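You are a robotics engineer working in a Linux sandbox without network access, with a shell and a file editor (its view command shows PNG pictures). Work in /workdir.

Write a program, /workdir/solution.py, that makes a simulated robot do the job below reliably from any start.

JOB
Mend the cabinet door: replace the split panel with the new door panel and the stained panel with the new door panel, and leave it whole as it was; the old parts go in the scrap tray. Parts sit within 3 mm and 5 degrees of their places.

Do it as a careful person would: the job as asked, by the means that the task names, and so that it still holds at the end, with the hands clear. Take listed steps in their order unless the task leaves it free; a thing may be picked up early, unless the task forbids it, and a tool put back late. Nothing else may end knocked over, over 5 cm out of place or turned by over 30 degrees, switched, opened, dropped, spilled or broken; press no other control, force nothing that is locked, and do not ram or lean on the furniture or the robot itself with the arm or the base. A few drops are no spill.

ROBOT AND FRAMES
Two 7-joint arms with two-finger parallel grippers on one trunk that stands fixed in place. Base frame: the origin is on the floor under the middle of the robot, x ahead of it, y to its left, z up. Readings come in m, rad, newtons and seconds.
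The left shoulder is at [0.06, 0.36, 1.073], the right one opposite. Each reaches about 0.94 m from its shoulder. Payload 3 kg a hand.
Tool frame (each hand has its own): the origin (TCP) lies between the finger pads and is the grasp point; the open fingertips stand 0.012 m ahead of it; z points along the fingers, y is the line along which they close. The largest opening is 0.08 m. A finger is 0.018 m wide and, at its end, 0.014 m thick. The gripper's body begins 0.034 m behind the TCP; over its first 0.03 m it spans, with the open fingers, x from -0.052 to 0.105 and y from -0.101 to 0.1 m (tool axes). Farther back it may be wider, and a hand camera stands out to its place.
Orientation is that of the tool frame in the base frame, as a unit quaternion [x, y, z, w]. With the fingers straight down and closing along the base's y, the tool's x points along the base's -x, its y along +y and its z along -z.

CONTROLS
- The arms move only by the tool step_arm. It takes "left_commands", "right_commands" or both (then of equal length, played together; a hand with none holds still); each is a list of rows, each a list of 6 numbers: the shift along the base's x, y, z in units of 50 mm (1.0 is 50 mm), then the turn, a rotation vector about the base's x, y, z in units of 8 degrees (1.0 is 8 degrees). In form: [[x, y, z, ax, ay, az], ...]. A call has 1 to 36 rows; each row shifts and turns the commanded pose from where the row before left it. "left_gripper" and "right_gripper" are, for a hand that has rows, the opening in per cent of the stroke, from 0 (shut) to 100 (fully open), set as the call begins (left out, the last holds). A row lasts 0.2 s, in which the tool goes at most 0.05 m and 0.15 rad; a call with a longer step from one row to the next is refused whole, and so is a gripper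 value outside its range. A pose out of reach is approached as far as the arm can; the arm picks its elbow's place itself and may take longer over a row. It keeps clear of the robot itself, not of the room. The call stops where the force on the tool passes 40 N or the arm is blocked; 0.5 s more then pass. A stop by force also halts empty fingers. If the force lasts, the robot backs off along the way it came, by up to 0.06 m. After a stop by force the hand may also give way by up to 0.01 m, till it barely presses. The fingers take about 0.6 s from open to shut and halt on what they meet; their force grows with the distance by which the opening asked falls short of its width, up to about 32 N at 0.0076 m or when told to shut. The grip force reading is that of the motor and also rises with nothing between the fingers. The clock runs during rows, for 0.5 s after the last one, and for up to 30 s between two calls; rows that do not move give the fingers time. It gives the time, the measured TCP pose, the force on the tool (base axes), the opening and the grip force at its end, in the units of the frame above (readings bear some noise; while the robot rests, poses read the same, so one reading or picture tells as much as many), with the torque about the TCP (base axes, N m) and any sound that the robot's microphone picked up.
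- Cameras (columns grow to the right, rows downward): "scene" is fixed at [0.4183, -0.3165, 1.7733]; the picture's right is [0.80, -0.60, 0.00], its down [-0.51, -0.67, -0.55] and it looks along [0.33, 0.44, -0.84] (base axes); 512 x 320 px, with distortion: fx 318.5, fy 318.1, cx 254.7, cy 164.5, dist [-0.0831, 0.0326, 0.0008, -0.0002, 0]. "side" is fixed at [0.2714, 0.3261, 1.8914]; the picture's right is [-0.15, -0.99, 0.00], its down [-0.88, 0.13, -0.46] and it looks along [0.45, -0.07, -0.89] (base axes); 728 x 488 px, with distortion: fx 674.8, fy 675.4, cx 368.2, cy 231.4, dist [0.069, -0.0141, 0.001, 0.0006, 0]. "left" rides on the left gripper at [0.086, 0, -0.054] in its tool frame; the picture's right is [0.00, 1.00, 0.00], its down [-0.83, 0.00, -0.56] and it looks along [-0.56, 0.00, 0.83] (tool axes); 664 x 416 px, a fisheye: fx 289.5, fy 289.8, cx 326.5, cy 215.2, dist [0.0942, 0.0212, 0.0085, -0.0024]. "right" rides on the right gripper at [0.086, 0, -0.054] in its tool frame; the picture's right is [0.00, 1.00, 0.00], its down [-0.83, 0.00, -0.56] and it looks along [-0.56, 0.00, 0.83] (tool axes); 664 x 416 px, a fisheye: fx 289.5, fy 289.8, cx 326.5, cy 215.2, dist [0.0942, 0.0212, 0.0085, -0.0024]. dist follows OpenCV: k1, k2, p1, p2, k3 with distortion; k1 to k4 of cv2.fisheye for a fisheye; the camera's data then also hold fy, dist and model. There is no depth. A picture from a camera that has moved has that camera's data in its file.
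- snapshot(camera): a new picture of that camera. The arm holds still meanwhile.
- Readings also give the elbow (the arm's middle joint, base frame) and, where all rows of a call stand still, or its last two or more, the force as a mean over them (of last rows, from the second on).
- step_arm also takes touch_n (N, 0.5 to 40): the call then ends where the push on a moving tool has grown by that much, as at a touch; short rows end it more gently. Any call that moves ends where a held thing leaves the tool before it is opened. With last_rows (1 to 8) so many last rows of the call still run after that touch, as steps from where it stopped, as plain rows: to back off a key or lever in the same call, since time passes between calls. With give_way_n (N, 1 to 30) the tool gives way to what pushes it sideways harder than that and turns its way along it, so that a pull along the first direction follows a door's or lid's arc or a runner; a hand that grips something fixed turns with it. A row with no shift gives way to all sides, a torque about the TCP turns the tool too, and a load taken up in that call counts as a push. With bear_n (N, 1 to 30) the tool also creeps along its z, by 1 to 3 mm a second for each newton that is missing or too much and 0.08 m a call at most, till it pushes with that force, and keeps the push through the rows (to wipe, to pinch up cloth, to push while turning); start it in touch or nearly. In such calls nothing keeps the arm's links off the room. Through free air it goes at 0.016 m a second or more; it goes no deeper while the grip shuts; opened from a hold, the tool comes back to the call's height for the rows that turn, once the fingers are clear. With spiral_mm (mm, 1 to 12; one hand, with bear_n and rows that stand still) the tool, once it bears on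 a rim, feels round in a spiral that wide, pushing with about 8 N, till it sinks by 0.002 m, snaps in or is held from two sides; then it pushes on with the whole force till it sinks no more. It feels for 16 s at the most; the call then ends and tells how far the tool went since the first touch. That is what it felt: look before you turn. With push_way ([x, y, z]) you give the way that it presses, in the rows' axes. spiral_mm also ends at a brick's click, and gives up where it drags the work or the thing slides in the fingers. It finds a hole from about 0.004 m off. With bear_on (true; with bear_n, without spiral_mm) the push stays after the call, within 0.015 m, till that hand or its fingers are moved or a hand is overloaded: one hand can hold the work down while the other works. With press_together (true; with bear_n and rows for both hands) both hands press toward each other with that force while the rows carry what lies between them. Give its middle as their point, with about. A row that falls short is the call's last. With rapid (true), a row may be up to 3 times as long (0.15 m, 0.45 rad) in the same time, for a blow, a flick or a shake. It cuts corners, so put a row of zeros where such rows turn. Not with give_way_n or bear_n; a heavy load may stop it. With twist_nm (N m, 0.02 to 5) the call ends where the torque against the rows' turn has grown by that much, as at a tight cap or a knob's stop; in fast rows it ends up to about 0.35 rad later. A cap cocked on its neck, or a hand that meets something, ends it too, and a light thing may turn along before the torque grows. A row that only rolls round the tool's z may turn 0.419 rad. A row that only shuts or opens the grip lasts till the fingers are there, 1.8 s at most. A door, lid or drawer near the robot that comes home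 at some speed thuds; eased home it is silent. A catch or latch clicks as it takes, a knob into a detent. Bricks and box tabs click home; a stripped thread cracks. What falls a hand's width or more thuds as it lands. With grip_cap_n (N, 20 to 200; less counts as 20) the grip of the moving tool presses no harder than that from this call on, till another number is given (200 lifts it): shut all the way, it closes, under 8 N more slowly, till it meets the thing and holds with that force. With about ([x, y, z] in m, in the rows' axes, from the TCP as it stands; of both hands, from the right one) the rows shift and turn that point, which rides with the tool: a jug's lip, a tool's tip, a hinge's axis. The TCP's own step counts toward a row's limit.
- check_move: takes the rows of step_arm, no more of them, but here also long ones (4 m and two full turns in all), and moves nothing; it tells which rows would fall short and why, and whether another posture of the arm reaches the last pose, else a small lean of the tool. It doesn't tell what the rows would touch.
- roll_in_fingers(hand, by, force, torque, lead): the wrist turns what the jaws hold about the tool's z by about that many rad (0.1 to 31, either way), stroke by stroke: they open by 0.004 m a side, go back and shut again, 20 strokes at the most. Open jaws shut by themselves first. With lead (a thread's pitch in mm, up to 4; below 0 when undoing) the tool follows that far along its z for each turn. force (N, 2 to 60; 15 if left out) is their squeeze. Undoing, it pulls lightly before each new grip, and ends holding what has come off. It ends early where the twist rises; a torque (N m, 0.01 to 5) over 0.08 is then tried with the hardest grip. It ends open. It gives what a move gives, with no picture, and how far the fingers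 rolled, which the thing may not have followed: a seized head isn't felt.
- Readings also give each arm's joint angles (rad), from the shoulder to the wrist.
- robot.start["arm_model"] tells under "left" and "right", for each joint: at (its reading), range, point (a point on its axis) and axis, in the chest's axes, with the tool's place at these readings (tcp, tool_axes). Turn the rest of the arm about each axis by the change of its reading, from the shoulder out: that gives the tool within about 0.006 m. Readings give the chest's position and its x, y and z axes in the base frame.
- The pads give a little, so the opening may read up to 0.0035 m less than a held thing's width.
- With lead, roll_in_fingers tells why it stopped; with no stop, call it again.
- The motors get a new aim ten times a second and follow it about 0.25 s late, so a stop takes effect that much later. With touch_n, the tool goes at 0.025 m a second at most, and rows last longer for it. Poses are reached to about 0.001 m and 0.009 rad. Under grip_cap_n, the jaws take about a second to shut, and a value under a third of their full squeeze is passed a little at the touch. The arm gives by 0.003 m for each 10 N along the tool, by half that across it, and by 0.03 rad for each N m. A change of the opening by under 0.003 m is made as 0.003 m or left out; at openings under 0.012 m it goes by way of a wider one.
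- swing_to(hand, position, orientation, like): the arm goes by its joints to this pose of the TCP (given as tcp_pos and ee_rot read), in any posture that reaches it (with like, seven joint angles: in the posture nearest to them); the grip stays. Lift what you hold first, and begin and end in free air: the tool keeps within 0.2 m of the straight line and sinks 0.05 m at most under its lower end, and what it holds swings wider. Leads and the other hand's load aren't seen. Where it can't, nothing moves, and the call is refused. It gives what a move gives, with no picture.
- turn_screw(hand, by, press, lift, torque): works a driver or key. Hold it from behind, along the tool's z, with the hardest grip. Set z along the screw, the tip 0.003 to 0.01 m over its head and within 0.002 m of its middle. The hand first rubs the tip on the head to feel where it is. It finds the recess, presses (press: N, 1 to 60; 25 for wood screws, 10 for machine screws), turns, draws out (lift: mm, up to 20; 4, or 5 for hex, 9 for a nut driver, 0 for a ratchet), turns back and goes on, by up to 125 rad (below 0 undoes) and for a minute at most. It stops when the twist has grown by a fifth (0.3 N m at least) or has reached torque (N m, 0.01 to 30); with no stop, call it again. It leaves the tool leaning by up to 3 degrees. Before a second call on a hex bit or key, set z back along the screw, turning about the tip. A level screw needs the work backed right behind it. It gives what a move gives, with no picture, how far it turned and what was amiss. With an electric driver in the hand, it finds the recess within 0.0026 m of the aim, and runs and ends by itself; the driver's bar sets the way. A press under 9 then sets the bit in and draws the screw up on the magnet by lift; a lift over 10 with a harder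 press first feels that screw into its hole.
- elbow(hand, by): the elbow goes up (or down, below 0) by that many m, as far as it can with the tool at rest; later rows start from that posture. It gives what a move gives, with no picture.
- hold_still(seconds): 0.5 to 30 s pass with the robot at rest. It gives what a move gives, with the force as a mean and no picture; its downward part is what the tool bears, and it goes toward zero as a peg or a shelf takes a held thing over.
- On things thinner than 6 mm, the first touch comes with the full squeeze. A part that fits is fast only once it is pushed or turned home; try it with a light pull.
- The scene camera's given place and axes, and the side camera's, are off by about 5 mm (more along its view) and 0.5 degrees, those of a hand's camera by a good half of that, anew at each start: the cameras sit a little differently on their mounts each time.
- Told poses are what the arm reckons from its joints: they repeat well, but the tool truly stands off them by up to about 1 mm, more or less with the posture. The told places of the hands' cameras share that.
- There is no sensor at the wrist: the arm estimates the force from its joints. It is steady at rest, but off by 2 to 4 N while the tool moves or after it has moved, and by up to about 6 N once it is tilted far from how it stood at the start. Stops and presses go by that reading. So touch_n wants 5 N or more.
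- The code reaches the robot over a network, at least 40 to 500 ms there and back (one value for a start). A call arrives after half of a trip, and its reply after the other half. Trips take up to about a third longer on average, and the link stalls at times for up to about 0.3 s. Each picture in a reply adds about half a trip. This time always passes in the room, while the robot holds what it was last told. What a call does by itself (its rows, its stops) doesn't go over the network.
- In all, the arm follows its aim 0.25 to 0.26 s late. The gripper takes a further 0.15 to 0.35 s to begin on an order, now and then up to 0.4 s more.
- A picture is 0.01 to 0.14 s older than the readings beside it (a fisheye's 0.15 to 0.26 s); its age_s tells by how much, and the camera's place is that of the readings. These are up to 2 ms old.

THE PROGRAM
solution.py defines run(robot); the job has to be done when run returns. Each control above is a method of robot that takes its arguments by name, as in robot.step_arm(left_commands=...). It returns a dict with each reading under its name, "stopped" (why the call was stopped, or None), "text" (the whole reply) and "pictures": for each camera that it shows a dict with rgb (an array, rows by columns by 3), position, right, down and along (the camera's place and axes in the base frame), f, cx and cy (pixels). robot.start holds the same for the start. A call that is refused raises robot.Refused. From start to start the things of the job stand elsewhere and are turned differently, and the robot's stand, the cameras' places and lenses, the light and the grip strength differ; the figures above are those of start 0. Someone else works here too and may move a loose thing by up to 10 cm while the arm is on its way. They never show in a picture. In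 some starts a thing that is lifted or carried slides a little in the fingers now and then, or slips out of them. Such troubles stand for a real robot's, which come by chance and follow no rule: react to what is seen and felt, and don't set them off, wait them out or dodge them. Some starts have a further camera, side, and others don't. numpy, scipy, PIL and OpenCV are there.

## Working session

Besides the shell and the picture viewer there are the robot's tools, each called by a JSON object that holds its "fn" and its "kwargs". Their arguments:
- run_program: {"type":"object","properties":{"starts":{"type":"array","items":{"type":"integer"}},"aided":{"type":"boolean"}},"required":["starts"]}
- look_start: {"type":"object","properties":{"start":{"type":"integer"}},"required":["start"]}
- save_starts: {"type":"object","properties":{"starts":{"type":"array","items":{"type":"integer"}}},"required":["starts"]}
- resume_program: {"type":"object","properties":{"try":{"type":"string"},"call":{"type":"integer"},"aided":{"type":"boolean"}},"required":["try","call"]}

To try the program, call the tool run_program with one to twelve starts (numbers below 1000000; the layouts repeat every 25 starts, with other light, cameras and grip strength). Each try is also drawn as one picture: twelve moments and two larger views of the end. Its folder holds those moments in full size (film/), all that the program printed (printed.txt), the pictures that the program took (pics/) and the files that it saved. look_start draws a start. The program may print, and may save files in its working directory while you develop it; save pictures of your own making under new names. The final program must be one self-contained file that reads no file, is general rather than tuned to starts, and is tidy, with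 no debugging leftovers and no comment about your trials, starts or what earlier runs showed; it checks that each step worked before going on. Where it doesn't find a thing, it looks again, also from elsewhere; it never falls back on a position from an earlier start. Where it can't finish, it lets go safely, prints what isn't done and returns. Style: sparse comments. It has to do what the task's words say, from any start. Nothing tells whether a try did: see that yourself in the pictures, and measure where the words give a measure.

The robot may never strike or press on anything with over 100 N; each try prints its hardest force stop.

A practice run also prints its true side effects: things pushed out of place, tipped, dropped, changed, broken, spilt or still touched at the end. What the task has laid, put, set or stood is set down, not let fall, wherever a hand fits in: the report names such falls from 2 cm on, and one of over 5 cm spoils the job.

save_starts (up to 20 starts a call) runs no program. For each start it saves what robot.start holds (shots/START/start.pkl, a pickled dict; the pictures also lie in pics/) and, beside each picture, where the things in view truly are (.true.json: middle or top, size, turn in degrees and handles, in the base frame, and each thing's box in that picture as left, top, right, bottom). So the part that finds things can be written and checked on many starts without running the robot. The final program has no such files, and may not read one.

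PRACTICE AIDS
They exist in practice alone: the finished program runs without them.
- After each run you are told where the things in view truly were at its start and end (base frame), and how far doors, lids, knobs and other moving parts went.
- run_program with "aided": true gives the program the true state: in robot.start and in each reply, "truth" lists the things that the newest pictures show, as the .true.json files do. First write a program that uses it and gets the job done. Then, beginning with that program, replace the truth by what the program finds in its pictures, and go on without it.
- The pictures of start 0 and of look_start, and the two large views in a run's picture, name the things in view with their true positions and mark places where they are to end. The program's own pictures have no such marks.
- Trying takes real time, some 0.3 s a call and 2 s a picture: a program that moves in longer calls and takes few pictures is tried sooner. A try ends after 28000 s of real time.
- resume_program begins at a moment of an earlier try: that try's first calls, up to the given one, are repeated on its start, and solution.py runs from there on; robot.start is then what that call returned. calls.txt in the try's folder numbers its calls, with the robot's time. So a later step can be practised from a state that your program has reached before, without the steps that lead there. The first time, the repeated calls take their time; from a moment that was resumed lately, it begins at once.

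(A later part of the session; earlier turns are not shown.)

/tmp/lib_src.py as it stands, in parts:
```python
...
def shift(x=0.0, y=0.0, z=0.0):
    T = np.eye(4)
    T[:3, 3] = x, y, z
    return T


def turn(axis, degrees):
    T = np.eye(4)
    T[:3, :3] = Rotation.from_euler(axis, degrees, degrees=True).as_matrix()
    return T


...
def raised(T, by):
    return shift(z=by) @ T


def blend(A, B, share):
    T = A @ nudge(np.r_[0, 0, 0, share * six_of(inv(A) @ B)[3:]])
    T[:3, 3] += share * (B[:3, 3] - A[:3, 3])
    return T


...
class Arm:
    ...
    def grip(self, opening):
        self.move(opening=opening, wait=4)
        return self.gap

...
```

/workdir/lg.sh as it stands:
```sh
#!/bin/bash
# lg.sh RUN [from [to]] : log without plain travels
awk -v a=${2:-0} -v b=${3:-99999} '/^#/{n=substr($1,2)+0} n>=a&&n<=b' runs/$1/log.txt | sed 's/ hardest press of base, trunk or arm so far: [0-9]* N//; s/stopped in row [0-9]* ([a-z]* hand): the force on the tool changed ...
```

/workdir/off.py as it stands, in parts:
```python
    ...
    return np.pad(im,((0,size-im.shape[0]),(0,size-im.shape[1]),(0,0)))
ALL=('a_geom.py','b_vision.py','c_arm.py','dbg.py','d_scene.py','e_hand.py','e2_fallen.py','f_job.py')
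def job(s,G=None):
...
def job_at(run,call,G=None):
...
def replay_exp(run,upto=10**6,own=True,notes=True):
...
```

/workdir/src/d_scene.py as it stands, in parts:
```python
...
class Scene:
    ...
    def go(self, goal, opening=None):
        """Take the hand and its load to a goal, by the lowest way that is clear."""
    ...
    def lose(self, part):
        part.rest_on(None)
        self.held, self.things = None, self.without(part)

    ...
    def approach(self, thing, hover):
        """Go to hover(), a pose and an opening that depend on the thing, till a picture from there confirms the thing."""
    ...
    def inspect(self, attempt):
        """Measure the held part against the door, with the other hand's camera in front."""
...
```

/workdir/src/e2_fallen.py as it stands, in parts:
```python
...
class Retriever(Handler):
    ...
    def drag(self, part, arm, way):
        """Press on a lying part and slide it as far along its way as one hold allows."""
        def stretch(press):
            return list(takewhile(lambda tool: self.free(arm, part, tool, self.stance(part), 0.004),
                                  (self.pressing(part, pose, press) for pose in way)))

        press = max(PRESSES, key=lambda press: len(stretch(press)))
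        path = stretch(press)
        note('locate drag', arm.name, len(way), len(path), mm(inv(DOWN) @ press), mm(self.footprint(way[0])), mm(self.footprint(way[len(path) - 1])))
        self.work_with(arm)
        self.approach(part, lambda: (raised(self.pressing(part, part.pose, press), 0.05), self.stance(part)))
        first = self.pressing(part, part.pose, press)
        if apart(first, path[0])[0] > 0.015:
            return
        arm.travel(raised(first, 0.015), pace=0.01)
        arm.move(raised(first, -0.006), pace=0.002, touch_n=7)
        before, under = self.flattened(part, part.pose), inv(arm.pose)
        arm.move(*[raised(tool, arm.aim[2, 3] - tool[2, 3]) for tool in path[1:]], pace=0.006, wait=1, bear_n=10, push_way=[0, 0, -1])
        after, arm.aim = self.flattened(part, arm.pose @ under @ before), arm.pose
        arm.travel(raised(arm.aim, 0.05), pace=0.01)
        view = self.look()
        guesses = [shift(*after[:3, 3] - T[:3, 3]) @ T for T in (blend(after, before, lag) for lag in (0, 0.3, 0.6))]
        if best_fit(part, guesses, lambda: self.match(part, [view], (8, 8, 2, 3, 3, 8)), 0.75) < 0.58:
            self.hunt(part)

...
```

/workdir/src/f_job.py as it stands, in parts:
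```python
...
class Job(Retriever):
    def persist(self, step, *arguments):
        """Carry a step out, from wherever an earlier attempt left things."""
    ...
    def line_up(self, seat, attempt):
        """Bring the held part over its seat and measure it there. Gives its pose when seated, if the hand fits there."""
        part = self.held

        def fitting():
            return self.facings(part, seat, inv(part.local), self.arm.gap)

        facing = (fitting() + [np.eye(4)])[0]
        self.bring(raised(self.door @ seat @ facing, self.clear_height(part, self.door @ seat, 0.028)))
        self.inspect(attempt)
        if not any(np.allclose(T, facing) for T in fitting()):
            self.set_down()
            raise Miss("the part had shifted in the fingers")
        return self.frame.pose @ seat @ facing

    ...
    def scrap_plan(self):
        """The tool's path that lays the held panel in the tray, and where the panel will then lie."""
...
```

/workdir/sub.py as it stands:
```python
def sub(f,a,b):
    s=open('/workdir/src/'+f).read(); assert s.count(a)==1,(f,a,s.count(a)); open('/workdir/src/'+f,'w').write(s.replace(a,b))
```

{"fn": "resume_program", "kwargs": {"try": "030_start36", "call": 71, "aided": true}}

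```text
start 36: the program ran to its end; ended at 261 s after 50 calls; force stops 0; side effects: none; picture: runs/039_start36/film.png
truly, at the start (base frame, m): door rail middle [0.71, 0.29, 0.911], turned -90.0 degrees; door panel middle [0.697, 0.601, 0.802], turned -108.0 degrees; door panel middle [0.754, 0.582, 0.802], turned -108.0 degrees; door panel middle [0.71, 0.189, 0.841], turned -90.0 degrees; walnut peg middle [0.7, 0.449, 0.911], turned -90.0 degrees; walnut peg middle [0.7, 0.131, 0.911], turned -90.0 degrees; split panel middle [0.71, 0.391, 0.841], turned -90.0 degrees; stained panel middle [0.71, 0.29, 0.841], turned -90.0 degrees; scrap tray inside top [0.699, -0.091, 0.746], turned -113.0 degrees; panelled door frame middle [0.71, 0.29, 0.842], turned -90.0 degrees; panel stand middle [0.726, 0.592, 0.764], turned -108.0 degrees
truly, at the end (base frame, m): door rail middle [0.587, 0.289, 0.761], turned -90.0 degrees; door panel middle [0.697, 0.601, 0.802], turned -108.0 degrees; door panel middle [0.754, 0.582, 0.802], turned -108.0 degrees; door panel middle [0.71, 0.189, 0.841], turned -90.0 degrees; walnut peg middle [0.631, 0.413, 0.747], turned -90.0 degrees; walnut peg middle [0.631, 0.167, 0.747], turned -90.0 degrees; split panel middle [0.736, -0.105, 0.752], turned 158.0 degrees; stained panel middle [0.71, 0.29, 0.841], turned -90.0 degrees; scrap tray inside top [0.699, -0.091, 0.746], turned -113.0 degrees; scrap tray middle [0.699, -0.091, 0.757], turned -113.0 degrees; leaflet middle [0.983, -0.067, 0.873], turned -82.0 degrees; panelled door frame middle [0.71, 0.29, 0.842], turned -90.0 degrees
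```

```bash
cd /workdir && ./lg.sh $(ls runs | tail -1) | head -70
```

```text
locate pale 3 0.95 [ 809.6 -189.6 745.2 -57.3 72.9 58.9]
locate drag right 5 5 [ -0. 0. -10.5 -0. 0. -80. ] [ 809.6 -189.6 739.7 -0. -0. -104.5] [ 794.6 -249.6 739.7 -0. -0. -104.5]
match pale 0.89 1.4 1.4
#10 168s travel<drag<retrieve r [0.8104, -0.1882, 0.7766] F [-1.2, -1.1, 2.6] g 0.04
#11 171s drag<retrieve<pick r [0.8109, -0.1879, 0.7642] F [0.0, -0.9, 3.3] g 0.04 TOUCH
#12 175s drag<retrieve<pick r [0.7958, -0.2497, 0.764] F [3.0, 2.7, 8.8] g 0.0397
#13 176s travel<drag<retrieve r [0.7934, -0.2505, 0.8088] F [-0.4, 0.5, 1.2] g 0.04
#14 177s travel<drag<retrieve r [0.7962, -0.2491, 0.814] F [-1.6, -1.3, 0.7] g 0.04
locate pale 3 0.87 [ 797.8 -239.8 747.7 -55.2 77.1 62. ]
locate drag right 2 2 [ -0. 0. -10.5 -0. 0. -20. ] [ 797.8 -239.8 739.7 -0. -0. -104.6] [ 797.8 -254.8 739.7 -0. -0. -104.6]
match pale 0.92 0.8 0.5
#24 202s travel<drag<retrieve r [0.7982, -0.2398, 0.7768] F [-0.2, -0.1, 1.0] g 0.04
#25 205s drag<retrieve<pick r [0.7987, -0.2399, 0.7641] F [0.3, -0.3, 2.0] g 0.04 TOUCH
#26 206s drag<retrieve<pick r [0.7988, -0.2552, 0.7639] F [-0.7, 1.3, 10.1] g 0.04
#27 208s travel<drag<retrieve r [0.7972, -0.2548, 0.8096] F [0.1, 0.4, 0.5] g 0.04
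#28 209s travel<drag<retrieve r [0.7995, -0.2551, 0.8133] F [0.2, 1.9, 2.0] g 0.04
match pale 0.91 1.5 0.2
locate scoop right [ 798.5 -275.4 754.7 108.3 -141.2 -4.1]
#32 217s travel<scoop<retrieve r [0.7984, -0.2751, 0.7746] F [-1.4, -0.7, 1.2] g 0.0799
#33 220s scoop<retrieve<pick r [0.7988, -0.2753, 0.7567] F [0.0, -0.1, 7.3] g 0.0799
#34 226s scoop<retrieve<pick r [0.8007, -0.2758, 0.7619] F [2.6, -0.9, 11.1] g 0.0664
#35 232s scoop<retrieve<pick r [0.7762, -0.269, 0.7929] F [-1.4, -1.1, 21.1] g 0.0597
#36 238s scoop<retrieve<pick r [0.7578, -0.2648, 0.8099] F [-0.3, 0.2, 6.3] g 0.0122
#37 239s grip<scoop<retrieve r [0.7583, -0.2653, 0.8083] F [1.1, -0.1, 2.9] g 0.0221
#38 241s scoop<retrieve<pick r [0.7602, -0.2659, 0.7984] F [0.9, -0.2, 1.7] g 0.0221
#39 243s scoop<retrieve<pick r [0.7602, -0.2659, 0.7986] F [0.8, -0.5, 2.1] g 0.0119
#40 244s shove<scoop<retrieve r [0.7609, -0.2663, 0.8283] F [0.1, 1.3, 0.4] g 0.0119
locate scrap 0.029 [66. 0. 6. 0. 0. -0.] 0.7
match tray 0.94 1.8 0.2
locate scrap 0.029 [66. -0. 6. 0. 0. 0.] 0.7
#43 251s scrap<body r [0.7235, -0.1259, 0.8106] F [-1.0, 0.9, 1.5] g 0.0119
#44 252s scrap<body r [0.723, -0.1257, 0.7983] F [-1.2, 0.1, 2.1] g 0.0119
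feed tray -0.5
#45 253s scrap<body r [0.7231, -0.1259, 0.7982] F [-1.6, 0.1, 2.0] g 0.03
#46 255s scrap<body r [0.7232, -0.1259, 0.7981] F [-1.6, -0.1, 2.0] g 0.0551
#47 256s scrap<body r [0.7231, -0.1259, 0.7984] F [-2.7, 0.4, 2.2] g 0.0799
#48 258s scrap<body r [0.6998, -0.1162, 0.7885] F [-0.9, -0.4, 1.1] g 0.0799
#49 260s travel<scrap r [0.6996, -0.1161, 0.8781] F [-0.6, 0.7, 0.4] g 0.0799
match tray 0.91 [-0.2 -2.2 -4.1 0.9 2.5 0.2]
```

```bash
cd /workdir
python3 - <<'E'
from sub import sub
sub('e2_fallen.py','''        guesses = [shift(*after[:3, 3] - T[:3, 3]) @ T for T in (blend(after, before, lag) for lag in (0, 0.3, 0.6))]
''','''        lagging = [blend(after, before, lag) for lag in (0, 0.15, 0.3, 0.6)]
        guesses = lagging + [shift(*after[:3, 3] - T[:3, 3]) @ T for T in lagging[1:]]
''')
sub('f_job.py','''            self.inspect(attempt)
        self.approach(self.tray,''','''            self.inspect(attempt)
            beside = raised(self.scrap_plan()[0][0], 0.08)
            self.go(shift(min(0, self.door[0, 3] - 0.065 - beside[0, 3])) @ beside)
        self.approach(self.tray,''')
E
grep -n 'shove.*pick' runs/030_start37/log.txt | cut -c1-140
cat > ex/rec2.py <<'E'
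def body(J):
    p = J.held
    J.go(shift(-0.02, 0.1, -0.04) @ J.arm.pose @ turn('x', 8))
    J.arm.grip(0.06); J.lose(p)
    try: J.persist(J.fit_panel, p, 0)
    except Trouble as t: print('TROUBLE', t)
E
cat > ex/rec3.py <<'E'
def body(J):
    p = J.held
    J.go(shift(0.025, 0, 0.02) @ J.arm.pose @ turn('x', 12))
    J.arm.grip(0.06); J.lose(p)
    try: J.persist(J.fit_rail)
    except Trouble as t: print('TROUBLE', t)
E
```

```text
51:#50 109s shove:1009<pick:1004<lift_rail:1140 l [0.7116, 0.2903, 0.9702] F [0.5, -1.4, -2.0] g 0.0211
65:#63 144s shove:1009<pick:1004<scrap:1201 l [0.7106, 0.3707, 1.0333] F [1.0, 0.0, -0.9] g 0.0118
89:#84 196s shove:1009<pick:1004<fit_panel:1253 l [0.7168, 0.6122, 0.8898] F [0.1, 0.0, 1.7] g 0.0118
113:#107 270s shove:1009<pick:1004<scrap:1201 l [0.7109, 0.2893, 0.9984] F [0.4, 0.3, -0.6] g 0.0118
137:#128 320s shove:1009<pick:1004<fit_panel:1253 l [0.7655, 0.5733, 0.8892] F [1.1, -1.1, -0.4] g 0.0118
157:#147 375s shove:1009<pick:1004<fit_rail:1269 l [0.5877, 0.2881, 0.7951] F [1.0, -0.9, 0.6] g 0.0211
180:#168 430s shove:1009<pick:1004<start_peg:1293 l [0.6177, 0.4056, 0.8144] F [0.8, 0.6, 1.6] g 0.0133
210:#194 484s shove:1009<pick:1004<start_peg:1293 l [0.5875, 0.2419, 0.7718] F [1.7, -0.7, 1.3] g 0.0133
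```

```bash
cd /workdir && ls && cat mk.sh clean.sh && wc -l src/*.py && cat src/a_geom.py src/c_arm.py
```

```text
__pycache__
bak
brief.sh
build.sh
clean.sh
events.py
ex
ex.sh
ex_lib.py
exp.py
fk.py
lg.sh
mk.sh
o.sh
off.py
pics
pics.py
pv.py
runs
shots
solution.py
src
start0
sub.py
sumlog.sh
tools.py
v
./build.sh a_geom.py b_vision.py c_arm.py dbg.py d_scene.py e_hand.py e2_fallen.py f_job.py "$@"
#!/bin/bash
# final build: no dbg, no notes
cd /workdir/src; cat a_geom.py b_vision.py c_arm.py d_scene.py e_hand.py e2_fallen.py f_job.py | grep -v '^\s*note(' > ../solution.py; python3 -m py_compile ../solution.py; grep -n 'note(\|mm(' ../solution.py; wc -l ../solution.py
  241 src/a_geom.py
  288 src/b_vision.py
  107 src/c_arm.py
  287 src/d_scene.py
   30 src/dbg.py
  221 src/e2_fallen.py
  179 src/e_hand.py
  304 src/f_job.py
   15 src/t_survey.py
   17 src/z_dev.py
 1689 total
"""Mend the panelled cabinet door.

The left arm draws the pegs, lifts the top rail off, swaps the damaged panels and closes
the door again. The right hand serves as a second camera. Every part is located by fitting
its outline to the hand cameras' pictures.
"""
from contextlib import suppress
from heapq import heappop, heappush
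from itertools import product, takewhile

import cv2
import numpy as np
from scipy.ndimage import minimum_filter
from scipy.spatial import ConvexHull
from scipy.spatial.transform import Rotation


class Trouble(Exception):
    """A step that cannot be carried out."""


class Miss(Trouble):
    """A step that went wrong and may be tried again."""


# ---------------------------------------------------------------- geometry

def shift(x=0.0, y=0.0, z=0.0):
    T = np.eye(4)
    T[:3, 3] = x, y, z
    return T


def turn(axis, degrees):
    T = np.eye(4)
    T[:3, :3] = Rotation.from_euler(axis, degrees, degrees=True).as_matrix()
    return T


def nudge(six):
    T = shift(*six[:3])
    T[:3, :3] = Rotation.from_rotvec(six[3:]).as_matrix()
    return T


def six_of(T):
    return np.r_[T[:3, 3], Rotation.from_matrix(T[:3, :3]).as_rotvec()]


def carry(T, points):
    return np.asarray(points, float) @ T[:3, :3].T + T[:3, 3]


def unit(v):
    return v / (np.linalg.norm(v, axis=-1, keepdims=True) + 1e-12)


def heading(T):
    return np.degrees(np.arctan2(T[1, 0], T[0, 0]))


def level(T):
    return shift(*T[:3, 3]) @ turn("z", heading(T))


def raised(T, by):
    return shift(z=by) @ T


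def blend(A, B, share):
    T = A @ nudge(np.r_[0, 0, 0, share * six_of(inv(A) @ B)[3:]])
    T[:3, 3] += share * (B[:3, 3] - A[:3, 3])
    return T


def apart(A, B):
    """Distance in m and angle in degrees between two poses."""
    d = six_of(inv(A) @ B)
    return np.linalg.norm(d[:3]), np.degrees(np.linalg.norm(d[3:]))


def wiggle(start, goal, first, second):
    """Poses from start to goal, three times round an ellipse with the two given half axes."""
    turns = np.linspace(0, 6 * np.pi, 23)[1:-1]
    return [shift(*np.cos(a) * np.array(first) + np.sin(a) * np.array(second)) @ blend(start, goal, a / (6 * np.pi))
            for a in turns] + [goal]


def lattice(*axes):
    return np.array(list(product(*[np.atleast_1d(a) for a in axes])), float)


inv = np.linalg.inv


class Solid:
    """A convex body of one colour."""

    def __init__(self, corners, colour, spacing=0.004):
        self.corners, self.colour = np.asarray(corners, float), colour
        hull = ConvexHull(self.corners)
        self.planes = np.unique(hull.equations.round(7), axis=0)
        self.middle = self.corners.mean(0)
        self.radius = np.linalg.norm(self.corners - self.middle, axis=1).max()
        rows = []
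        for i, others in enumerate(hull.neighbors):
            for j in others[others > i]:
                m, n = hull.equations[[i, j], :3]
                if m @ n < 0.9999:
                    a, b = self.corners[np.intersect1d(hull.simplices[i], hull.simplices[j])]
                    count = int(np.ceil(np.linalg.norm(b - a) / spacing))
                    rows += [[a + (b - a) * (k + 0.5) / count, unit(b - a), m, n] for k in range(count)]
        self.edges = np.array(rows)

    def outside(self, points):
        return (points @ self.planes[:, :3].T + self.planes[:, 3]).max(-1)

    def hit(self, origin, rays):
        slope = rays @ self.planes[:, :3].T
        t = -(self.planes[:, :3] @ origin + self.planes[:, 3]) / np.where(slope == 0, 1e-12, slope)
        enter = np.where(slope < 0, t, 0).max(1)
        return np.where((0 < enter) & (enter < np.where(slope >= 0, t, np.inf).min(1)), enter, np.inf)


def box(x, y, z, colour, spacing=0.004):
    spans = [(-s, s) if np.isscalar(s) else s for s in (x, y, z)]
    return Solid(lattice(*spans), colour, spacing)


def lathe(profile, colour):
    angles = np.arange(12) * np.pi / 6 + np.pi / 12
    return Solid([(x, r * np.cos(a), r * np.sin(a)) for x, r in profile for a in angles], colour, 0.002)


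class Thing:
    """Solids at a pose, which follows the base that they rest on."""

    def __init__(self, solids, local, base=None):
        self.solids, self.local, self.base = solids, local, base

    @property
    def pose(self):
        return self.local if self.base is None else self.base.pose @ self.local

    @pose.setter
    def pose(self, pose):
        self.local = pose if self.base is None else inv(self.base.pose) @ pose

    def rest_on(self, base):
        self.base, self.pose = base, self.pose

    def points(self):
        return carry(self.pose, np.concatenate([s.corners for s in self.solids]))


def room(movers, things):
    """The narrowest gap between two groups of things, up to 5 cm."""
    least = 0.05
    for a, b in product(movers, things):
        into_b = inv(b.pose) @ a.pose
        for s, t in product(a.solids, b.solids):
            if t.outside(carry(into_b, s.middle)) - s.radius < least and s.outside(carry(inv(into_b), t.middle)) - t.radius < least:
                least = min(least, t.outside(carry(into_b, s.edges[:, 0])).min(),
                            s.outside(carry(inv(into_b), t.edges[:, 0])).min())
    return least


def room_among(things, points):
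    return min(s.outside(carry(inv(t.pose), points)).min(initial=0.05) for t in things for s in t.solids)


# The parts' own axes: x through the door (away from the robot), y along it, z up.
SIDES = (1, -1)
PITCH = 0.1013
TABLE_Z = -0.102
RAIL_SEAT = shift(z=0.069)
PANEL_SEATS = [shift(0, k * PITCH, -0.0005) for k in (1, 0, -1)]
PEG_SEATS = [shift(-0.0105, s * 0.159, 0.069) for s in SIDES]
PANEL_HALF = np.array([0.006, 0.043, 0.0545])
PEG_REST = 0.0074

CHEEKS = [(0.0035, 0.0105), (-0.0105, -0.0035)]
FRAME = ([box(c, (s * 0.138, s * 0.18), (-0.09, 0.0893), "red") for c in CHEEKS for s in SIDES]
         + [box(c, (s * 0.0367, s * 0.0647), (-0.048, 0.0473), "red") for c in CHEEKS for s in SIDES]
         + [box(c, 0.138, (-0.09, -0.048), "red") for c in CHEEKS]
         + [box(0.0035, (s * 0.145, s * 0.18), (-0.09, 0.048), "red") for s in SIDES]
         + [box(0.0033, (s * 0.0437, s * 0.0577), (-0.054, 0.0533), "red") for s in SIDES]
         + [box(0.0035, 0.145, (-0.09, -0.055), "red")])
JIG = ([box(0.052, 0.2, (TABLE_Z, -0.09), "jig", 0.01)]
       + [box(0.048, (s * 0.095, s * 0.2), (-0.09, -0.06), "jig", 0.01) for s in SIDES])
RAIL = ([box(0.0105, 0.138, 0.0205, "red")]
        + [box(0.0033, (s * 0.145, s * 0.18), 0.0205, "red", 0.003) for s in SIDES]
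        + [box(0.0033, 0.145, (-0.014, 0.0205), "red")])
PANEL = [box(0.003, 0.043, 0.0545, "pale", 0.003),
         Solid(np.r_[lattice((-0.003, 0.003), (-0.031, 0.031), (-0.0425, 0.0425)),
                     lattice((-0.006, 0.006), (-0.025, 0.025), (-0.0365, 0.0365))], "pale")]
PEG = [lathe([(-0.0195, 0.0044), (-0.0155, 0.0077), (-0.0007, 0.0077), (0, 0.007)], "brown"),
       lathe([(0, 0.004), (0.0185, 0.004), (0.0205, 0.003)], "brown")]
STAND = [box(x, 0.055, (0, 0.048), "tan") for x in ((-0.055, -0.037), 0.023, (0.037, 0.055))]
STAND_SEATS = [shift(x, 0, 0.0625) for x in (-0.03, 0.03)]
TRAY = ([box((s * 0.082, s * 0.09), 0.108, (0, 0.035), "tray") for s in SIDES]
        + [box(0.09, (s * 0.1, s * 0.108), (0, 0.035), "tray") for s in SIDES]
        + [box(0.09, 0.108, (0, 0.006), "tray")])
TRAY_FLOOR = 0.006
BENCH_EDGE = -0.16
BENCH = [box((BENCH_EDGE, 0.4), 0.8, (-0.05, 0), "bench", 0.02)]

PAD_X, PAD_Z = (-0.0095, 0.0085), (-0.0045, 0.0104)
FINGERS = [[box(PAD_X, (0, s * 0.0092), PAD_Z, "black", 0.002),
            box(PAD_X, (s * 0.0092, s * 0.0145), PAD_Z, "metal"),
            Solid(np.r_[lattice(PAD_X, (s * 0.0092, s * 0.0145), PAD_Z[0]),
                        lattice((-0.0125, 0.0125), (s * 0.018, s * 0.03), -0.034)], "metal")] for s in SIDES]
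PALM = [box(0.026, 0.102, (-0.105, -0.034), "metal", 0.008),
        box((-0.052, -0.026), 0.02, (-0.085, -0.044), "metal", 0.008),
        box((0.074, 0.107), 0.014, (-0.085, -0.045), "metal", 0.008),
        box((0.026, 0.074), 0.008, (-0.1, -0.066), "metal", 0.008),
        box(0.048, 0.048, (-0.26, -0.1), "metal", 0.01)]
# The wrist's axes: x towards the shoulder, z away from the hand.
WRIST = [Solid([(x, y, z) for x, z in ((-0.045, -0.049), (0.11, -0.049), (0.2, 0), (0.2, 0.09), (-0.045, 0.06))
                for y in (-0.06, 0.13)], "metal", 0.02)]
DOWN = turn("y", 180)
CAMERA = shift(0.0862, 0, -0.0541) @ turn("y", -34.25) @ turn("z", 90)


def hand_things(tool, gap):
    return [Thing(f, tool @ shift(y=s * gap / 2)) for f, s in zip(FINGERS, SIDES)] + [Thing(PALM, tool)]


def cast(origin, rays, things):
    """Range and colour of the first solid that each ray meets."""
    ranges, colours = np.full(len(rays), np.inf), np.full(len(rays), "", "U8")
    for thing in things:
        back = inv(thing.pose)
        start, local = carry(back, origin), rays @ back[:3, :3].T
        for solid in thing.solids:
            towards = solid.middle - start
            near = np.flatnonzero(towards @ towards - (local @ towards) ** 2 < solid.radius ** 2)
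            t = solid.hit(start, local[near])
            first = t < ranges[near]
            ranges[near[first]], colours[near[first]] = t[first], solid.colour
    return ranges, colours


# ---------------------------------------------------------------- arms

class Arm:
    def __init__(self, cell, name, side):
        self.cell, self.name, self.side = cell, name, side
        self.update()
        self.aim = self.pose
        self.mount = Thing([], np.eye(4))
        self.shoulder = np.array([0.06, side * 0.36, 1.073])
        self.park = shift(0.36, side * 0.26, 1.12) @ turn("z", -side * 20) @ turn("y", -20) @ DOWN

    def update(self):
        position, quaternion, gap, force = (np.array(self.cell.reply[f"{self.name}_{key}"], float)
                                            for key in ("tcp_pos", "ee_rot", "finger_gap", "contact_force"))
        self.pose, self.gap, self.force = shift(*position), float(gap), force
        self.pose[:3, :3] = Rotation.from_quat(quaternion).as_matrix()

    def posture(self, tool):
        """How far the wrist is from the shoulder, and the last joint's angle, at a tool pose."""
        x, y, z = carry(inv(tool), self.shoulder)
        return np.hypot(np.hypot(x, y) - 0.088, z + 0.207), (self.side * np.degrees(np.arctan2(y, x)) + 225) % 360 - 225

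    def body(self, tool, gap):
        """The hand and the wrist at a tool pose."""
        wrist = tool @ shift(z=-0.207) @ turn("z", self.side * self.posture(tool)[1]) @ turn("x", 180)
        return hand_things(tool, gap) + [Thing(WRIST, wrist)]

    def reaches(self, tool, stretch=0.7):
        distance, angle = self.posture(tool)
        return distance < stretch and -195 < angle < 108

    def route(self, start, goals):
        """The poses from start on, with long turns split so that the wrist keeps off its stop."""
        poses = [start]
        for goal in goals:
            swing = self.side * (self.posture(goal)[1] - self.posture(poses[-1])[1])
            if abs(swing) > 120:
                poses.append(blend(poses[-1] @ turn("z", -swing / 2), goal @ turn("z", swing / 2), 0.5))
            poses.append(goal)
        return poses

    def rows(self, start, goal, pace):
        way = goal[:3, 3] - start[:3, 3]
        spin = Rotation.from_matrix(goal[:3, :3] @ start[:3, :3].T).as_rotvec()
        need = max(np.linalg.norm(way) / pace, np.linalg.norm(spin) / 0.13, 1e-6)
        shares = np.ones(int(np.ceil(need - 1e-9)))
        if pace > 0.01 and need > 1.5:
            shares = np.r_[0.4, np.ones(int(np.ceil(need - 0.6))), 0.4]
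        return np.outer(shares / shares.sum(), np.r_[way / 0.05, np.degrees(spin) / 8])

    def move(self, *goals, pace=0.04, opening=None, wait=0, **options):
        """Go through the goals at pace m a row. True if nothing stopped the arm."""
        poses = self.route(self.aim, goals)
        rows = np.concatenate([self.rows(a, b, pace) for a, b in zip(poses, poses[1:])] + [np.zeros((wait, 6))])
        if opening is not None:
            options[f"{self.name}_gripper"] = float(np.clip(opening / 0.08 * 100, 0, 100))
        for part in np.array_split(rows, (len(rows) + 35) // 36):
            reply = self.cell.call("step_arm", **{f"{self.name}_commands": part.tolist()}, **options)
            self.update()
            if reply["stopped"]:
                self.aim = self.pose
                return False
        self.aim = poses[-1]
        return True

    def travel(self, *goals, **options):
        """A move through free air. True if it arrived."""
        for _ in range(3):
            if not self.move(*goals, wait=1, **options):
                return False
            distance, angle = apart(self.pose, self.aim)
            if np.linalg.norm(self.force) > 12:
                return False
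            if distance < 0.0015 and angle < 0.6:
                self.aim = blend(self.aim, self.pose, 0.5)
                return True
            self.aim, goals = self.pose, goals[-1:]
        return distance < 0.004 and angle < 2

    def heard(self, sound):
        return any(sound in line for line in self.cell.reply["text"].splitlines() if line.startswith("heard"))

    def grip(self, opening):
        self.move(opening=opening, wait=4)
        return self.gap

    def look(self):
        picture = self.cell.call("snapshot", camera=self.name)["pictures"][self.name]
        other = self.cell.right if self is self.cell.left else self.cell.left
        view = View(picture, self.mount, self.gap, hand_things(other.pose, other.gap))
        self.pose = view.tool
        return view


class Cell:
    def __init__(self, robot):
        self.robot, self.reply = robot, robot.start
        self.left, self.right = Arm(self, "left", 1), Arm(self, "right", -1)

    def call(self, control, **arguments):
        try:
            self.reply = {**self.reply, **getattr(self.robot, control)(**arguments)}
        except self.robot.Refused as refusal:
            raise Trouble(f"the robot refused a call ({refusal})")
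        return self.reply
```

```bash
cd /workdir && cat src/b_vision.py src/dbg.py
```

```text
# ---------------------------------------------------------------- pictures

BENCH_RGB = np.array([105.0, 127.0, 102.0])
WOODS = ["pale", "jig", "tan", "tray"]
ALIKE = {"red": ["red", "brown"], "brown": ["red", "brown"], "bench": WOODS + ["red", "brown"]}
METRIC = np.repeat([0.001, np.pi / 180], 3)


def above(value, limit, width):
    return np.clip(0.5 + (value - limit) / (2 * width), 0, 1)


def likeness(rgb, colour):
    """How much balanced pixels look like a material, from 0 to 1."""
    r, g, b = np.moveaxis(np.log(rgb + 4), -1, 0)
    rg, gb, light = r - g, g - b, rgb[..., 1] / BENCH_RGB[1]
    if colour == "bench":
        return above(-rg, 0.06, 0.04) * above(gb, 0.07, 0.04)
    if colour == "red":
        return above(rg, 0.37, 0.06) * above(gb + 0.4 * np.minimum(light, 1), 0.53, 0.06)
    if colour == "brown":
        shade = np.maximum(0.5 - light, 0)
        return (above(rg + 0.3 * shade, 0.13, 0.06) * above(0.3 * shade - gb, -0.40, 0.06)
                * above(rg - gb + 0.9 * shade, -0.09, 0.05) * above(-light, -0.85, 0.1))
    if colour == "pale":
        return above(rg, -0.03, 0.04) * above(-rg - gb, -0.5, 0.06) * above(gb, 0.08, 0.05) * above(light, 0.5, 0.1)
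    if colour == "tan":
        return above(rg + gb, 0.5, 0.06) * above(-rg, -0.39, 0.05) * above(gb - rg, 0.05, 0.05)
    if colour == "wood":
        return above(rg, -0.03, 0.04) * above(-rg, -0.39, 0.05) * above(gb, 0.08, 0.05) * above(light, 0.45, 0.1)
    if colour == "tray":
        return above(rg, -0.07, 0.04) * above(-rg, -0.24, 0.05) * above(light, 0.6, 0.15)
    return above(-light, -0.62, 0.15) * above(-np.hypot(rg, gb), -0.2, 0.06)


class View:
    """A hand camera's picture, with both hands as they stood."""

    def __init__(self, picture, mount, gap, others):
        self.picture, self.mount, self.others = picture, mount, others
        self.told = shift(*picture["position"])
        self.told[:3, :3] = Rotation.from_matrix(
            np.column_stack([picture[k] for k in ("right", "down", "along")])).as_matrix()
        self.tool = self.told @ inv(CAMERA)
        self.hands = hand_things(self.tool, gap)
        raw = cv2.GaussianBlur(np.asarray(picture["rgb"], np.float32), (0, 0), 0.7)
        self.size = np.array(raw.shape[1::-1])
        bench = raw[likeness(raw, "bench") > 0.9]
        gain = BENCH_RGB / np.median(bench, axis=0) if len(bench) > 3000 else np.ones(3)
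        self.rgb = raw * gain.astype(np.float32)
        self.maps = {}

    @property
    def pose(self):
        return self.told @ self.mount.pose

    def _radius(self, angle):
        return angle * np.polyval(np.r_[self.picture["dist"][::-1], 1], angle ** 2)

    def pixels(self, local):
        c = self.picture
        r = np.hypot(local[..., 0], local[..., 1]) + 1e-12
        scale = self._radius(np.minimum(np.arctan2(r, local[..., 2]), 1.5)) / r
        return np.stack([c["cx"] + c["f"] * scale * local[..., 0], c["cy"] + c["fy"] * scale * local[..., 1]], -1)

    def project(self, points):
        return self.pixels(carry(inv(self.pose), points))

    def rays(self, pixels):
        c = self.picture
        xy = (pixels - [c["cx"], c["cy"]]) / [c["f"], c["fy"]]
        table = np.linspace(0, 1.5, 600)
        angle = np.interp(np.linalg.norm(xy, axis=-1), self._radius(table), table)[..., None]
        return np.concatenate([unit(xy) * np.sin(angle), np.cos(angle)], -1) @ self.pose[:3, :3].T

    def covers(self, pixels, margin=0):
        c = self.picture
        return (((pixels > margin) & (pixels < self.size - 1 - margin)).all(-1)
                & (np.linalg.norm(pixels - [c["cx"], c["cy"]], axis=-1) < 1.15 * c["f"]))

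    def sample(self, pixels):
        return cv2.remap(self.rgb, pixels.astype(np.float32), None, cv2.INTER_LINEAR, borderMode=cv2.BORDER_REPLICATE)

    def map(self, colour):
        if colour not in self.maps:
            self.maps[colour] = likeness(self.rgb, colour)
        return self.maps[colour]

    def backdrop(self, things):
        """For every third pixel, the range and the colour of the known thing that it shows."""
        rows, columns = (np.arange(1, n + 2, 3) for n in self.size[::-1])
        found = cast(self.pose[:3, 3], self.rays(lattice(rows, columns)[:, ::-1]), self.hands + self.others + things)
        return [a.reshape(len(rows), -1) for a in found]

    def outline(self, thing, scene):
        """Points of a thing's visible outline, in its own axes, with their outward normals in the picture."""
        edges = np.concatenate([s.edges for s in thing.solids])
        eye = carry(inv(thing.pose), self.pose[:3, 3])
        facing = np.einsum("nkj,nj->nk", edges[:, 2:], eye - edges[:, 0]) > 0
        edges = edges[facing[:, 0] != facing[:, 1]]
        at, ahead, out = (self.project(carry(thing.pose, edges[:, 0] + d))
                          for d in (0, 1e-4 * edges[:, 1], 1e-4 * (edges[:, 2] + edges[:, 3])))
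        normals = unit(ahead - at)[:, ::-1] * [1, -1]
        normals *= np.sign(np.sum(normals * (out - at), 1))[:, None]
        keep = self.covers(at, 4)
        points, at, normals = edges[keep, 0], at[keep], normals[keep]
        things = [t for t in self.hands + self.others + scene if t is not thing] + [thing]
        rays = self.rays(np.r_[at - 1.5 * normals, at + 2 * normals, at + 0.3 * normals])
        ranges, colours = (a.reshape(3, -1) for a in cast(self.pose[:3, 3], rays, things))
        own, reach = thing.solids[0].colour, np.linalg.norm(points - eye, axis=1)
        keep = (colours[0] == own) & (colours[1:] != own).all(0) & (ranges[1:] > reach - 0.003).all(0)
        return points[keep], normals[keep]

    def borders(self, pixels, normals, colour, reach):
        """Where, along each normal, the colour ends; and whether such a place was found."""
        steps = np.arange(-reach - 2.5, reach + 2.6, 0.5)
        line = pixels[:, None] + steps[:, None] * normals[:, None]
        aside = 1.2 * normals[:, None, ::-1] * [1, -1]
        rgb = (self.sample(line - aside) + self.sample(line) + self.sample(line + aside)) / 3
        own = likeness(rgb, colour)
        slope = np.linalg.norm(rgb[:, 2:] - rgb[:, :-2], axis=-1)
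        before, peak, after = slope[:, 3:-5], slope[:, 4:-4], slope[:, 5:-3]
        change = np.maximum(own[:, 2:-8], own[:, :-10]) - np.minimum(own[:, 8:-2], own[:, 10:])
        if colour == "pale":  # On other pale wood a panel shows by being lighter.
            light = np.log(rgb.sum(-1) + 1)
            change = np.maximum(change, own[:, :-10] * np.clip(4 * (light[:, 2:-8] - light[:, 8:-2]), 0, 0.5))
        strong = np.minimum(4 + 0.1 * rgb[:, 5:-5].mean(-1), 15)
        merit = np.minimum(peak / strong, 1) * change * (peak >= before) * (peak > after) * (peak > 3)
        best = (merit * np.exp(-0.7 * (steps[5:-5] / reach) ** 2)).argmax(1)
        a, b, c, merit = (m[np.arange(len(best)), best] for m in (before, peak, after, merit))
        return steps[5:-5][best] + 0.25 * np.clip((a - c) / (a - 2 * b + c - 1e-9), -1, 1), merit > 0.15


def fit(pairs, free, scene, reaches=(8, 5, 3, 2, 2)):
    """Move the free things (and camera mounts) till the outlines match the pictures.

    pairs lists (view, thing); free gives each movable a spread (mm and degrees, own axes).
    Returns, for each pair, how many outline points matched and how many were in view.
    """
    movers = list(free)
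    first = [m.pose for m in movers]
    spread = np.concatenate([free[m] * METRIC for m in movers])
    x = np.zeros(len(spread))

    def place(x):
        for mover, pose, six in zip(movers, first, (x * spread).reshape(-1, 6)):
            mover.pose = pose @ nudge(six)

    for reach in reaches:
        marks, tally = [], []
        for view, thing in pairs:
            points, normals = view.outline(thing, scene)
            if len(points):
                at = view.project(carry(thing.pose, points))
                offsets, found = view.borders(at, normals, thing.solids[0].colour, reach)
                marks.append((view, thing, points[found], normals[found], (np.sum(at * normals, 1) + offsets)[found]))
            tally.append((np.sum(found & (abs(offsets) < 1.2)) if len(points) else 0, len(points)))
        if not marks:
            break

        def misses(x):
            place(x)
            return np.concatenate([np.sum(v.project(carry(t.pose, p)) * n, 1) - goal for v, t, p, n, goal in marks])

        miss = misses(x)
        slopes = np.column_stack([(misses(x + d) - miss) / 0.01 if s else 0 * miss
                                  for d, s in zip(0.01 * np.eye(len(x)), spread)])
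        step = np.zeros(len(x))
        for scale in (reach, reach / 2, reach / 3, reach / 4):
            weighted = slopes.T / (1 + ((miss + slopes @ step) / scale) ** 2) ** 2 / 2
            step = -np.linalg.solve(weighted @ slopes + np.eye(len(x)), weighted @ miss + x)
        x = x + step
        place(x)
    return np.array(tally)


def agreement(views, limits, pattern, poses):
    """How well the pictures bear a pattern out at each pose, from -1 to 1.

    A pattern lists (points, colour, sign): the points should, or should not, show that colour.
    limits give, for each view and colour, how far off a point may lie and still tell something.
    """
    scores = []
    for points, colour, sign in pattern:
        world = points @ poses[:, :3, :3].transpose(0, 2, 1) + poses[:, None, :3, 3]
        total, count = 0, 0.15 * len(points)
        for view, limit in zip(views, limits):
            local = carry(inv(view.pose), world)
            pixels = view.pixels(local)
            u, v = np.moveaxis(np.clip(pixels.round(), 0, view.size - 1).astype(int), -1, 0)
            seen = view.covers(pixels) & (np.linalg.norm(local, axis=-1) < limit[colour][v // 3, u // 3])
            total = total + (seen * (2 * view.map(colour)[v, u] - 1)).sum(1)
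            count = count + seen.sum(1)
        scores.append(sign * total / count)
    return (np.mean(scores, 0) + np.min(scores, 0)) / 2


def search(views, scene, pattern, spots, turns, spread, count=3):
    """The best few distinct poses for a pattern, from spots and turns that lie about spread (mm, degrees) apart."""
    limits = []
    for ranges, colours in (view.backdrop(scene) for view in views):
        limits.append({c: minimum_filter(np.where(np.isin(colours, ALIKE.get(c, WOODS)), 0, ranges + 0.008), 3)
                       for _, c, _ in pattern})

    def rate(pattern, poses):
        return np.concatenate([agreement(views, limits, pattern, part)
                               for part in np.array_split(poses, len(poses) // 2000 + 1)])

    points, colour, _ = pattern[0]
    poses = np.tile(np.eye(4), (len(spots), 1, 1))
    poses[:, :3, 3] = spots
    scores = rate([(points[np.argsort(np.linalg.norm(points[:, :2], axis=1))[:5]], colour, 1)], poses)
    keep = np.argsort(-scores)[:np.clip(np.sum(scores > -0.6), 1, 120000 // len(turns))]
    poses = (poses[keep, None] @ np.array(turns)).reshape(-1, 4, 4)
    scores = rate(pattern, poses)

    def near(poses, pose, scale):
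        gaps = abs(poses - pose)
        return ((gaps[..., :3, 3].max(-1) < scale * spread[0] / 1000)
                & (gaps[..., :3, :3].max((-1, -2)) < scale * np.radians(spread[5])))

    found, chance = [], np.random.default_rng(0)
    for _ in range(count + 5):
        pose = poses[scores.argmax()]
        scores[near(poses, pose, 1.5)] = -2
        for scale in np.geomspace(0.6, 0.08, 9):
            steps = np.r_[np.zeros((1, 6)), chance.normal(0, scale, (120, 6))] * spread * METRIC
            trials = np.tile(pose, (len(steps), 1, 1))
            trials[:, :3, :3] = Rotation.from_rotvec(steps[:, 3:]).as_matrix() @ pose[:3, :3]
            trials[:, :3, 3] += steps[:, :3]
            trial = rate(pattern, trials)
            pose = trials[trial.argmax()]
        found.append((trial.max(), pose))
    distinct = []
    for score, pose in sorted(found, key=lambda f: -f[0]):
        if score > 0.3 and not any(near(other, pose, 1) for other in distinct):
            distinct.append(pose)
    return distinct[:count]


def mesh(x, y, z):
    return lattice(*[np.linspace(*span) if isinstance(span, tuple) else span for span in (x, y, z)])


def ring(x, y, z, count=9):
    along = np.linspace(-1, 1, count)
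    return np.r_[lattice((-x, x), along * y, z), lattice(along * x, (-y, y), z)]


DOOR_PATTERN = [
    (np.r_[mesh(0, (-0.165, 0.165, 12), [-0.068, 0.069]), mesh(0, [-0.159, -0.05, 0.05, 0.159], (-0.04, 0.04, 4))], "red", 1),
    (mesh(0, np.add.outer([-PITCH, 0, PITCH], [-0.02, 0.02]).ravel(), (-0.025, 0.025, 3)), "red", -1),
    (np.r_[mesh(0, [-0.2, 0.2], (-0.06, 0.08, 6)), mesh(0.02, (-0.17, 0.17, 10), 0.108)], "red", -1)]
TRAY_PATTERN = [(np.r_[mesh((-0.06, 0.06, 3), (-0.075, 0.075, 3), 0.01), ring(0.082, 0.1, 0.028, 6)], "tray", 1),
                (ring(0.112, 0.13, 0.02), "bench", 1)]
STAND_PATTERN = [(mesh([-0.047, -0.012, 0.012, 0.047], (-0.047, 0.047, 5), [0.01, 0.042]), "wood", 1),
                 (np.r_[ring(0.075, 0.075, 0.01), ring(0.1, 0.1, 0.01, 5)], "bench", 1)]
PEG_PATTERN = [(np.r_[mesh((-0.015, -0.003, 3), (-0.004, 0.004, 3), 0), mesh((0.004, 0.017, 5), 0, 0)], "brown", 1),
               (np.r_[mesh((-0.016, 0.02, 6), [-0.013, 0.013], 0), mesh((0.012, 0.02, 3), [-0.008, 0.008], 0),
                      mesh([-0.029, 0.028], (-0.005, 0.005, 3), 0)], "brown", -1)]
RAIL_PATTERN = [(mesh(0, (-0.172, 0.172, 25), 0), "red", 1),
                (np.r_[mesh([-0.04, 0.04], (-0.17, 0.17, 6), 0), mesh([-0.004, 0.004], [-0.205, -0.195, 0.195, 0.205], 0)], "red", -1)]
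PANEL_PATTERN = [(mesh((-0.048, 0.048, 5), (-0.037, 0.037, 5), 0), "pale", 1), (ring(0.066, 0.054, 0, 6), "pale", -1)]


def turns(headings, axis="x", angles=(0,), spins=(0,)):
    return [turn("z", h) @ turn(axis, a) @ turn("z", s) for h, a, s in product(headings, angles, spins)]


# For each kind of thing: its pattern, the turns and the spread to search by, and its poses in the pattern's axes.
SEARCHES = [
    (TRAY, TRAY_PATTERN, turns(range(-90, 90, 10)), (15, 15, 0, 0, 0, 10), [np.eye(4)]),
    (STAND, STAND_PATTERN, turns(range(-45, 45, 10)), (15, 15, 0, 0, 0, 10), turns((0, 90))),
    (PEG, PEG_PATTERN, turns(range(0, 360, 20)), (4, 4, 0, 0, 0, 20), [np.eye(4)]),
    (RAIL, RAIL_PATTERN, turns(range(-90, 90, 5), "x", range(-30, 31, 6)), (12, 12, 12, 4, 4, 5),
     turns([0], "y", range(0, 360, 45))),
    (PANEL, PANEL_PATTERN, turns(range(0, 180, 15)) + turns(range(0, 360, 20), "y", range(18, 91, 18), range(0, 180, 45)),
     (14, 14, 14, 15, 15, 18), [turn("y", 90)])]


def marking(view, panel):
    """The share of a panel's face that is darker than the wood beside it."""
    face = mesh(-0.006, (-0.028, 0.028, 57), (-0.036, 0.036, 73))
    light = view.sample(view.project(carry(panel.pose, face)).reshape(57, 73, 2)).sum(-1)
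    beside = np.minimum(np.maximum.accumulate(light), np.maximum.accumulate(light[::-1])[::-1])
    return np.mean(light < 0.85 * beside)


# ---- development only
import pickle as _pk, sys as _sys, os as _os
_LOG = []
def note(*a):
    with open('log.txt', 'a') as f: print(*a, file=f)

_call = Cell.call
def _dbg_call(self, control, **a):
    r = _call(self, control, **a)
    fr = _sys._getframe(1); names = []
    while fr and len(names) < 6:
        n = fr.f_code.co_name
        if n not in ('call', 'run', '<listcomp>'): names.append('%s:%d' % (n, fr.f_lineno) if len(names) else n)
        if n == 'run': break
        fr = fr.f_back
    e = dict(r); e['where'] = names; e['control'] = control; e['args'] = a
    e['mounts'] = (self.left.mount.pose.copy(), self.right.mount.pose.copy())
    with open('log.pkl', 'ab') as f: _pk.dump(e, f)
    _LOG.append(1)
    if control != 'snapshot':
        h = 'right' if 'right_commands' in a or a.get('hand') == 'right' else 'left'
        extra = [l[:110] for l in r['text'].split('\n') if not l.startswith(('left', 'right', 'chest', 'clock', 'stops so'))]
        note('#%d %.0fs' % (len(_LOG), r['clock']), '<'.join(names[1:4]), h[0], r[h + '_tcp_pos'], 'F', r[h + '_contact_force'], 'g', r[h + '_finger_gap'], *extra)
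    return r
Cell.call = _dbg_call
np.set_printoptions(suppress=True, linewidth=200)
def mm(T):
    s = six_of(T); return np.r_[s[:3] * 1000, np.degrees(s[3:])].round(1)
```

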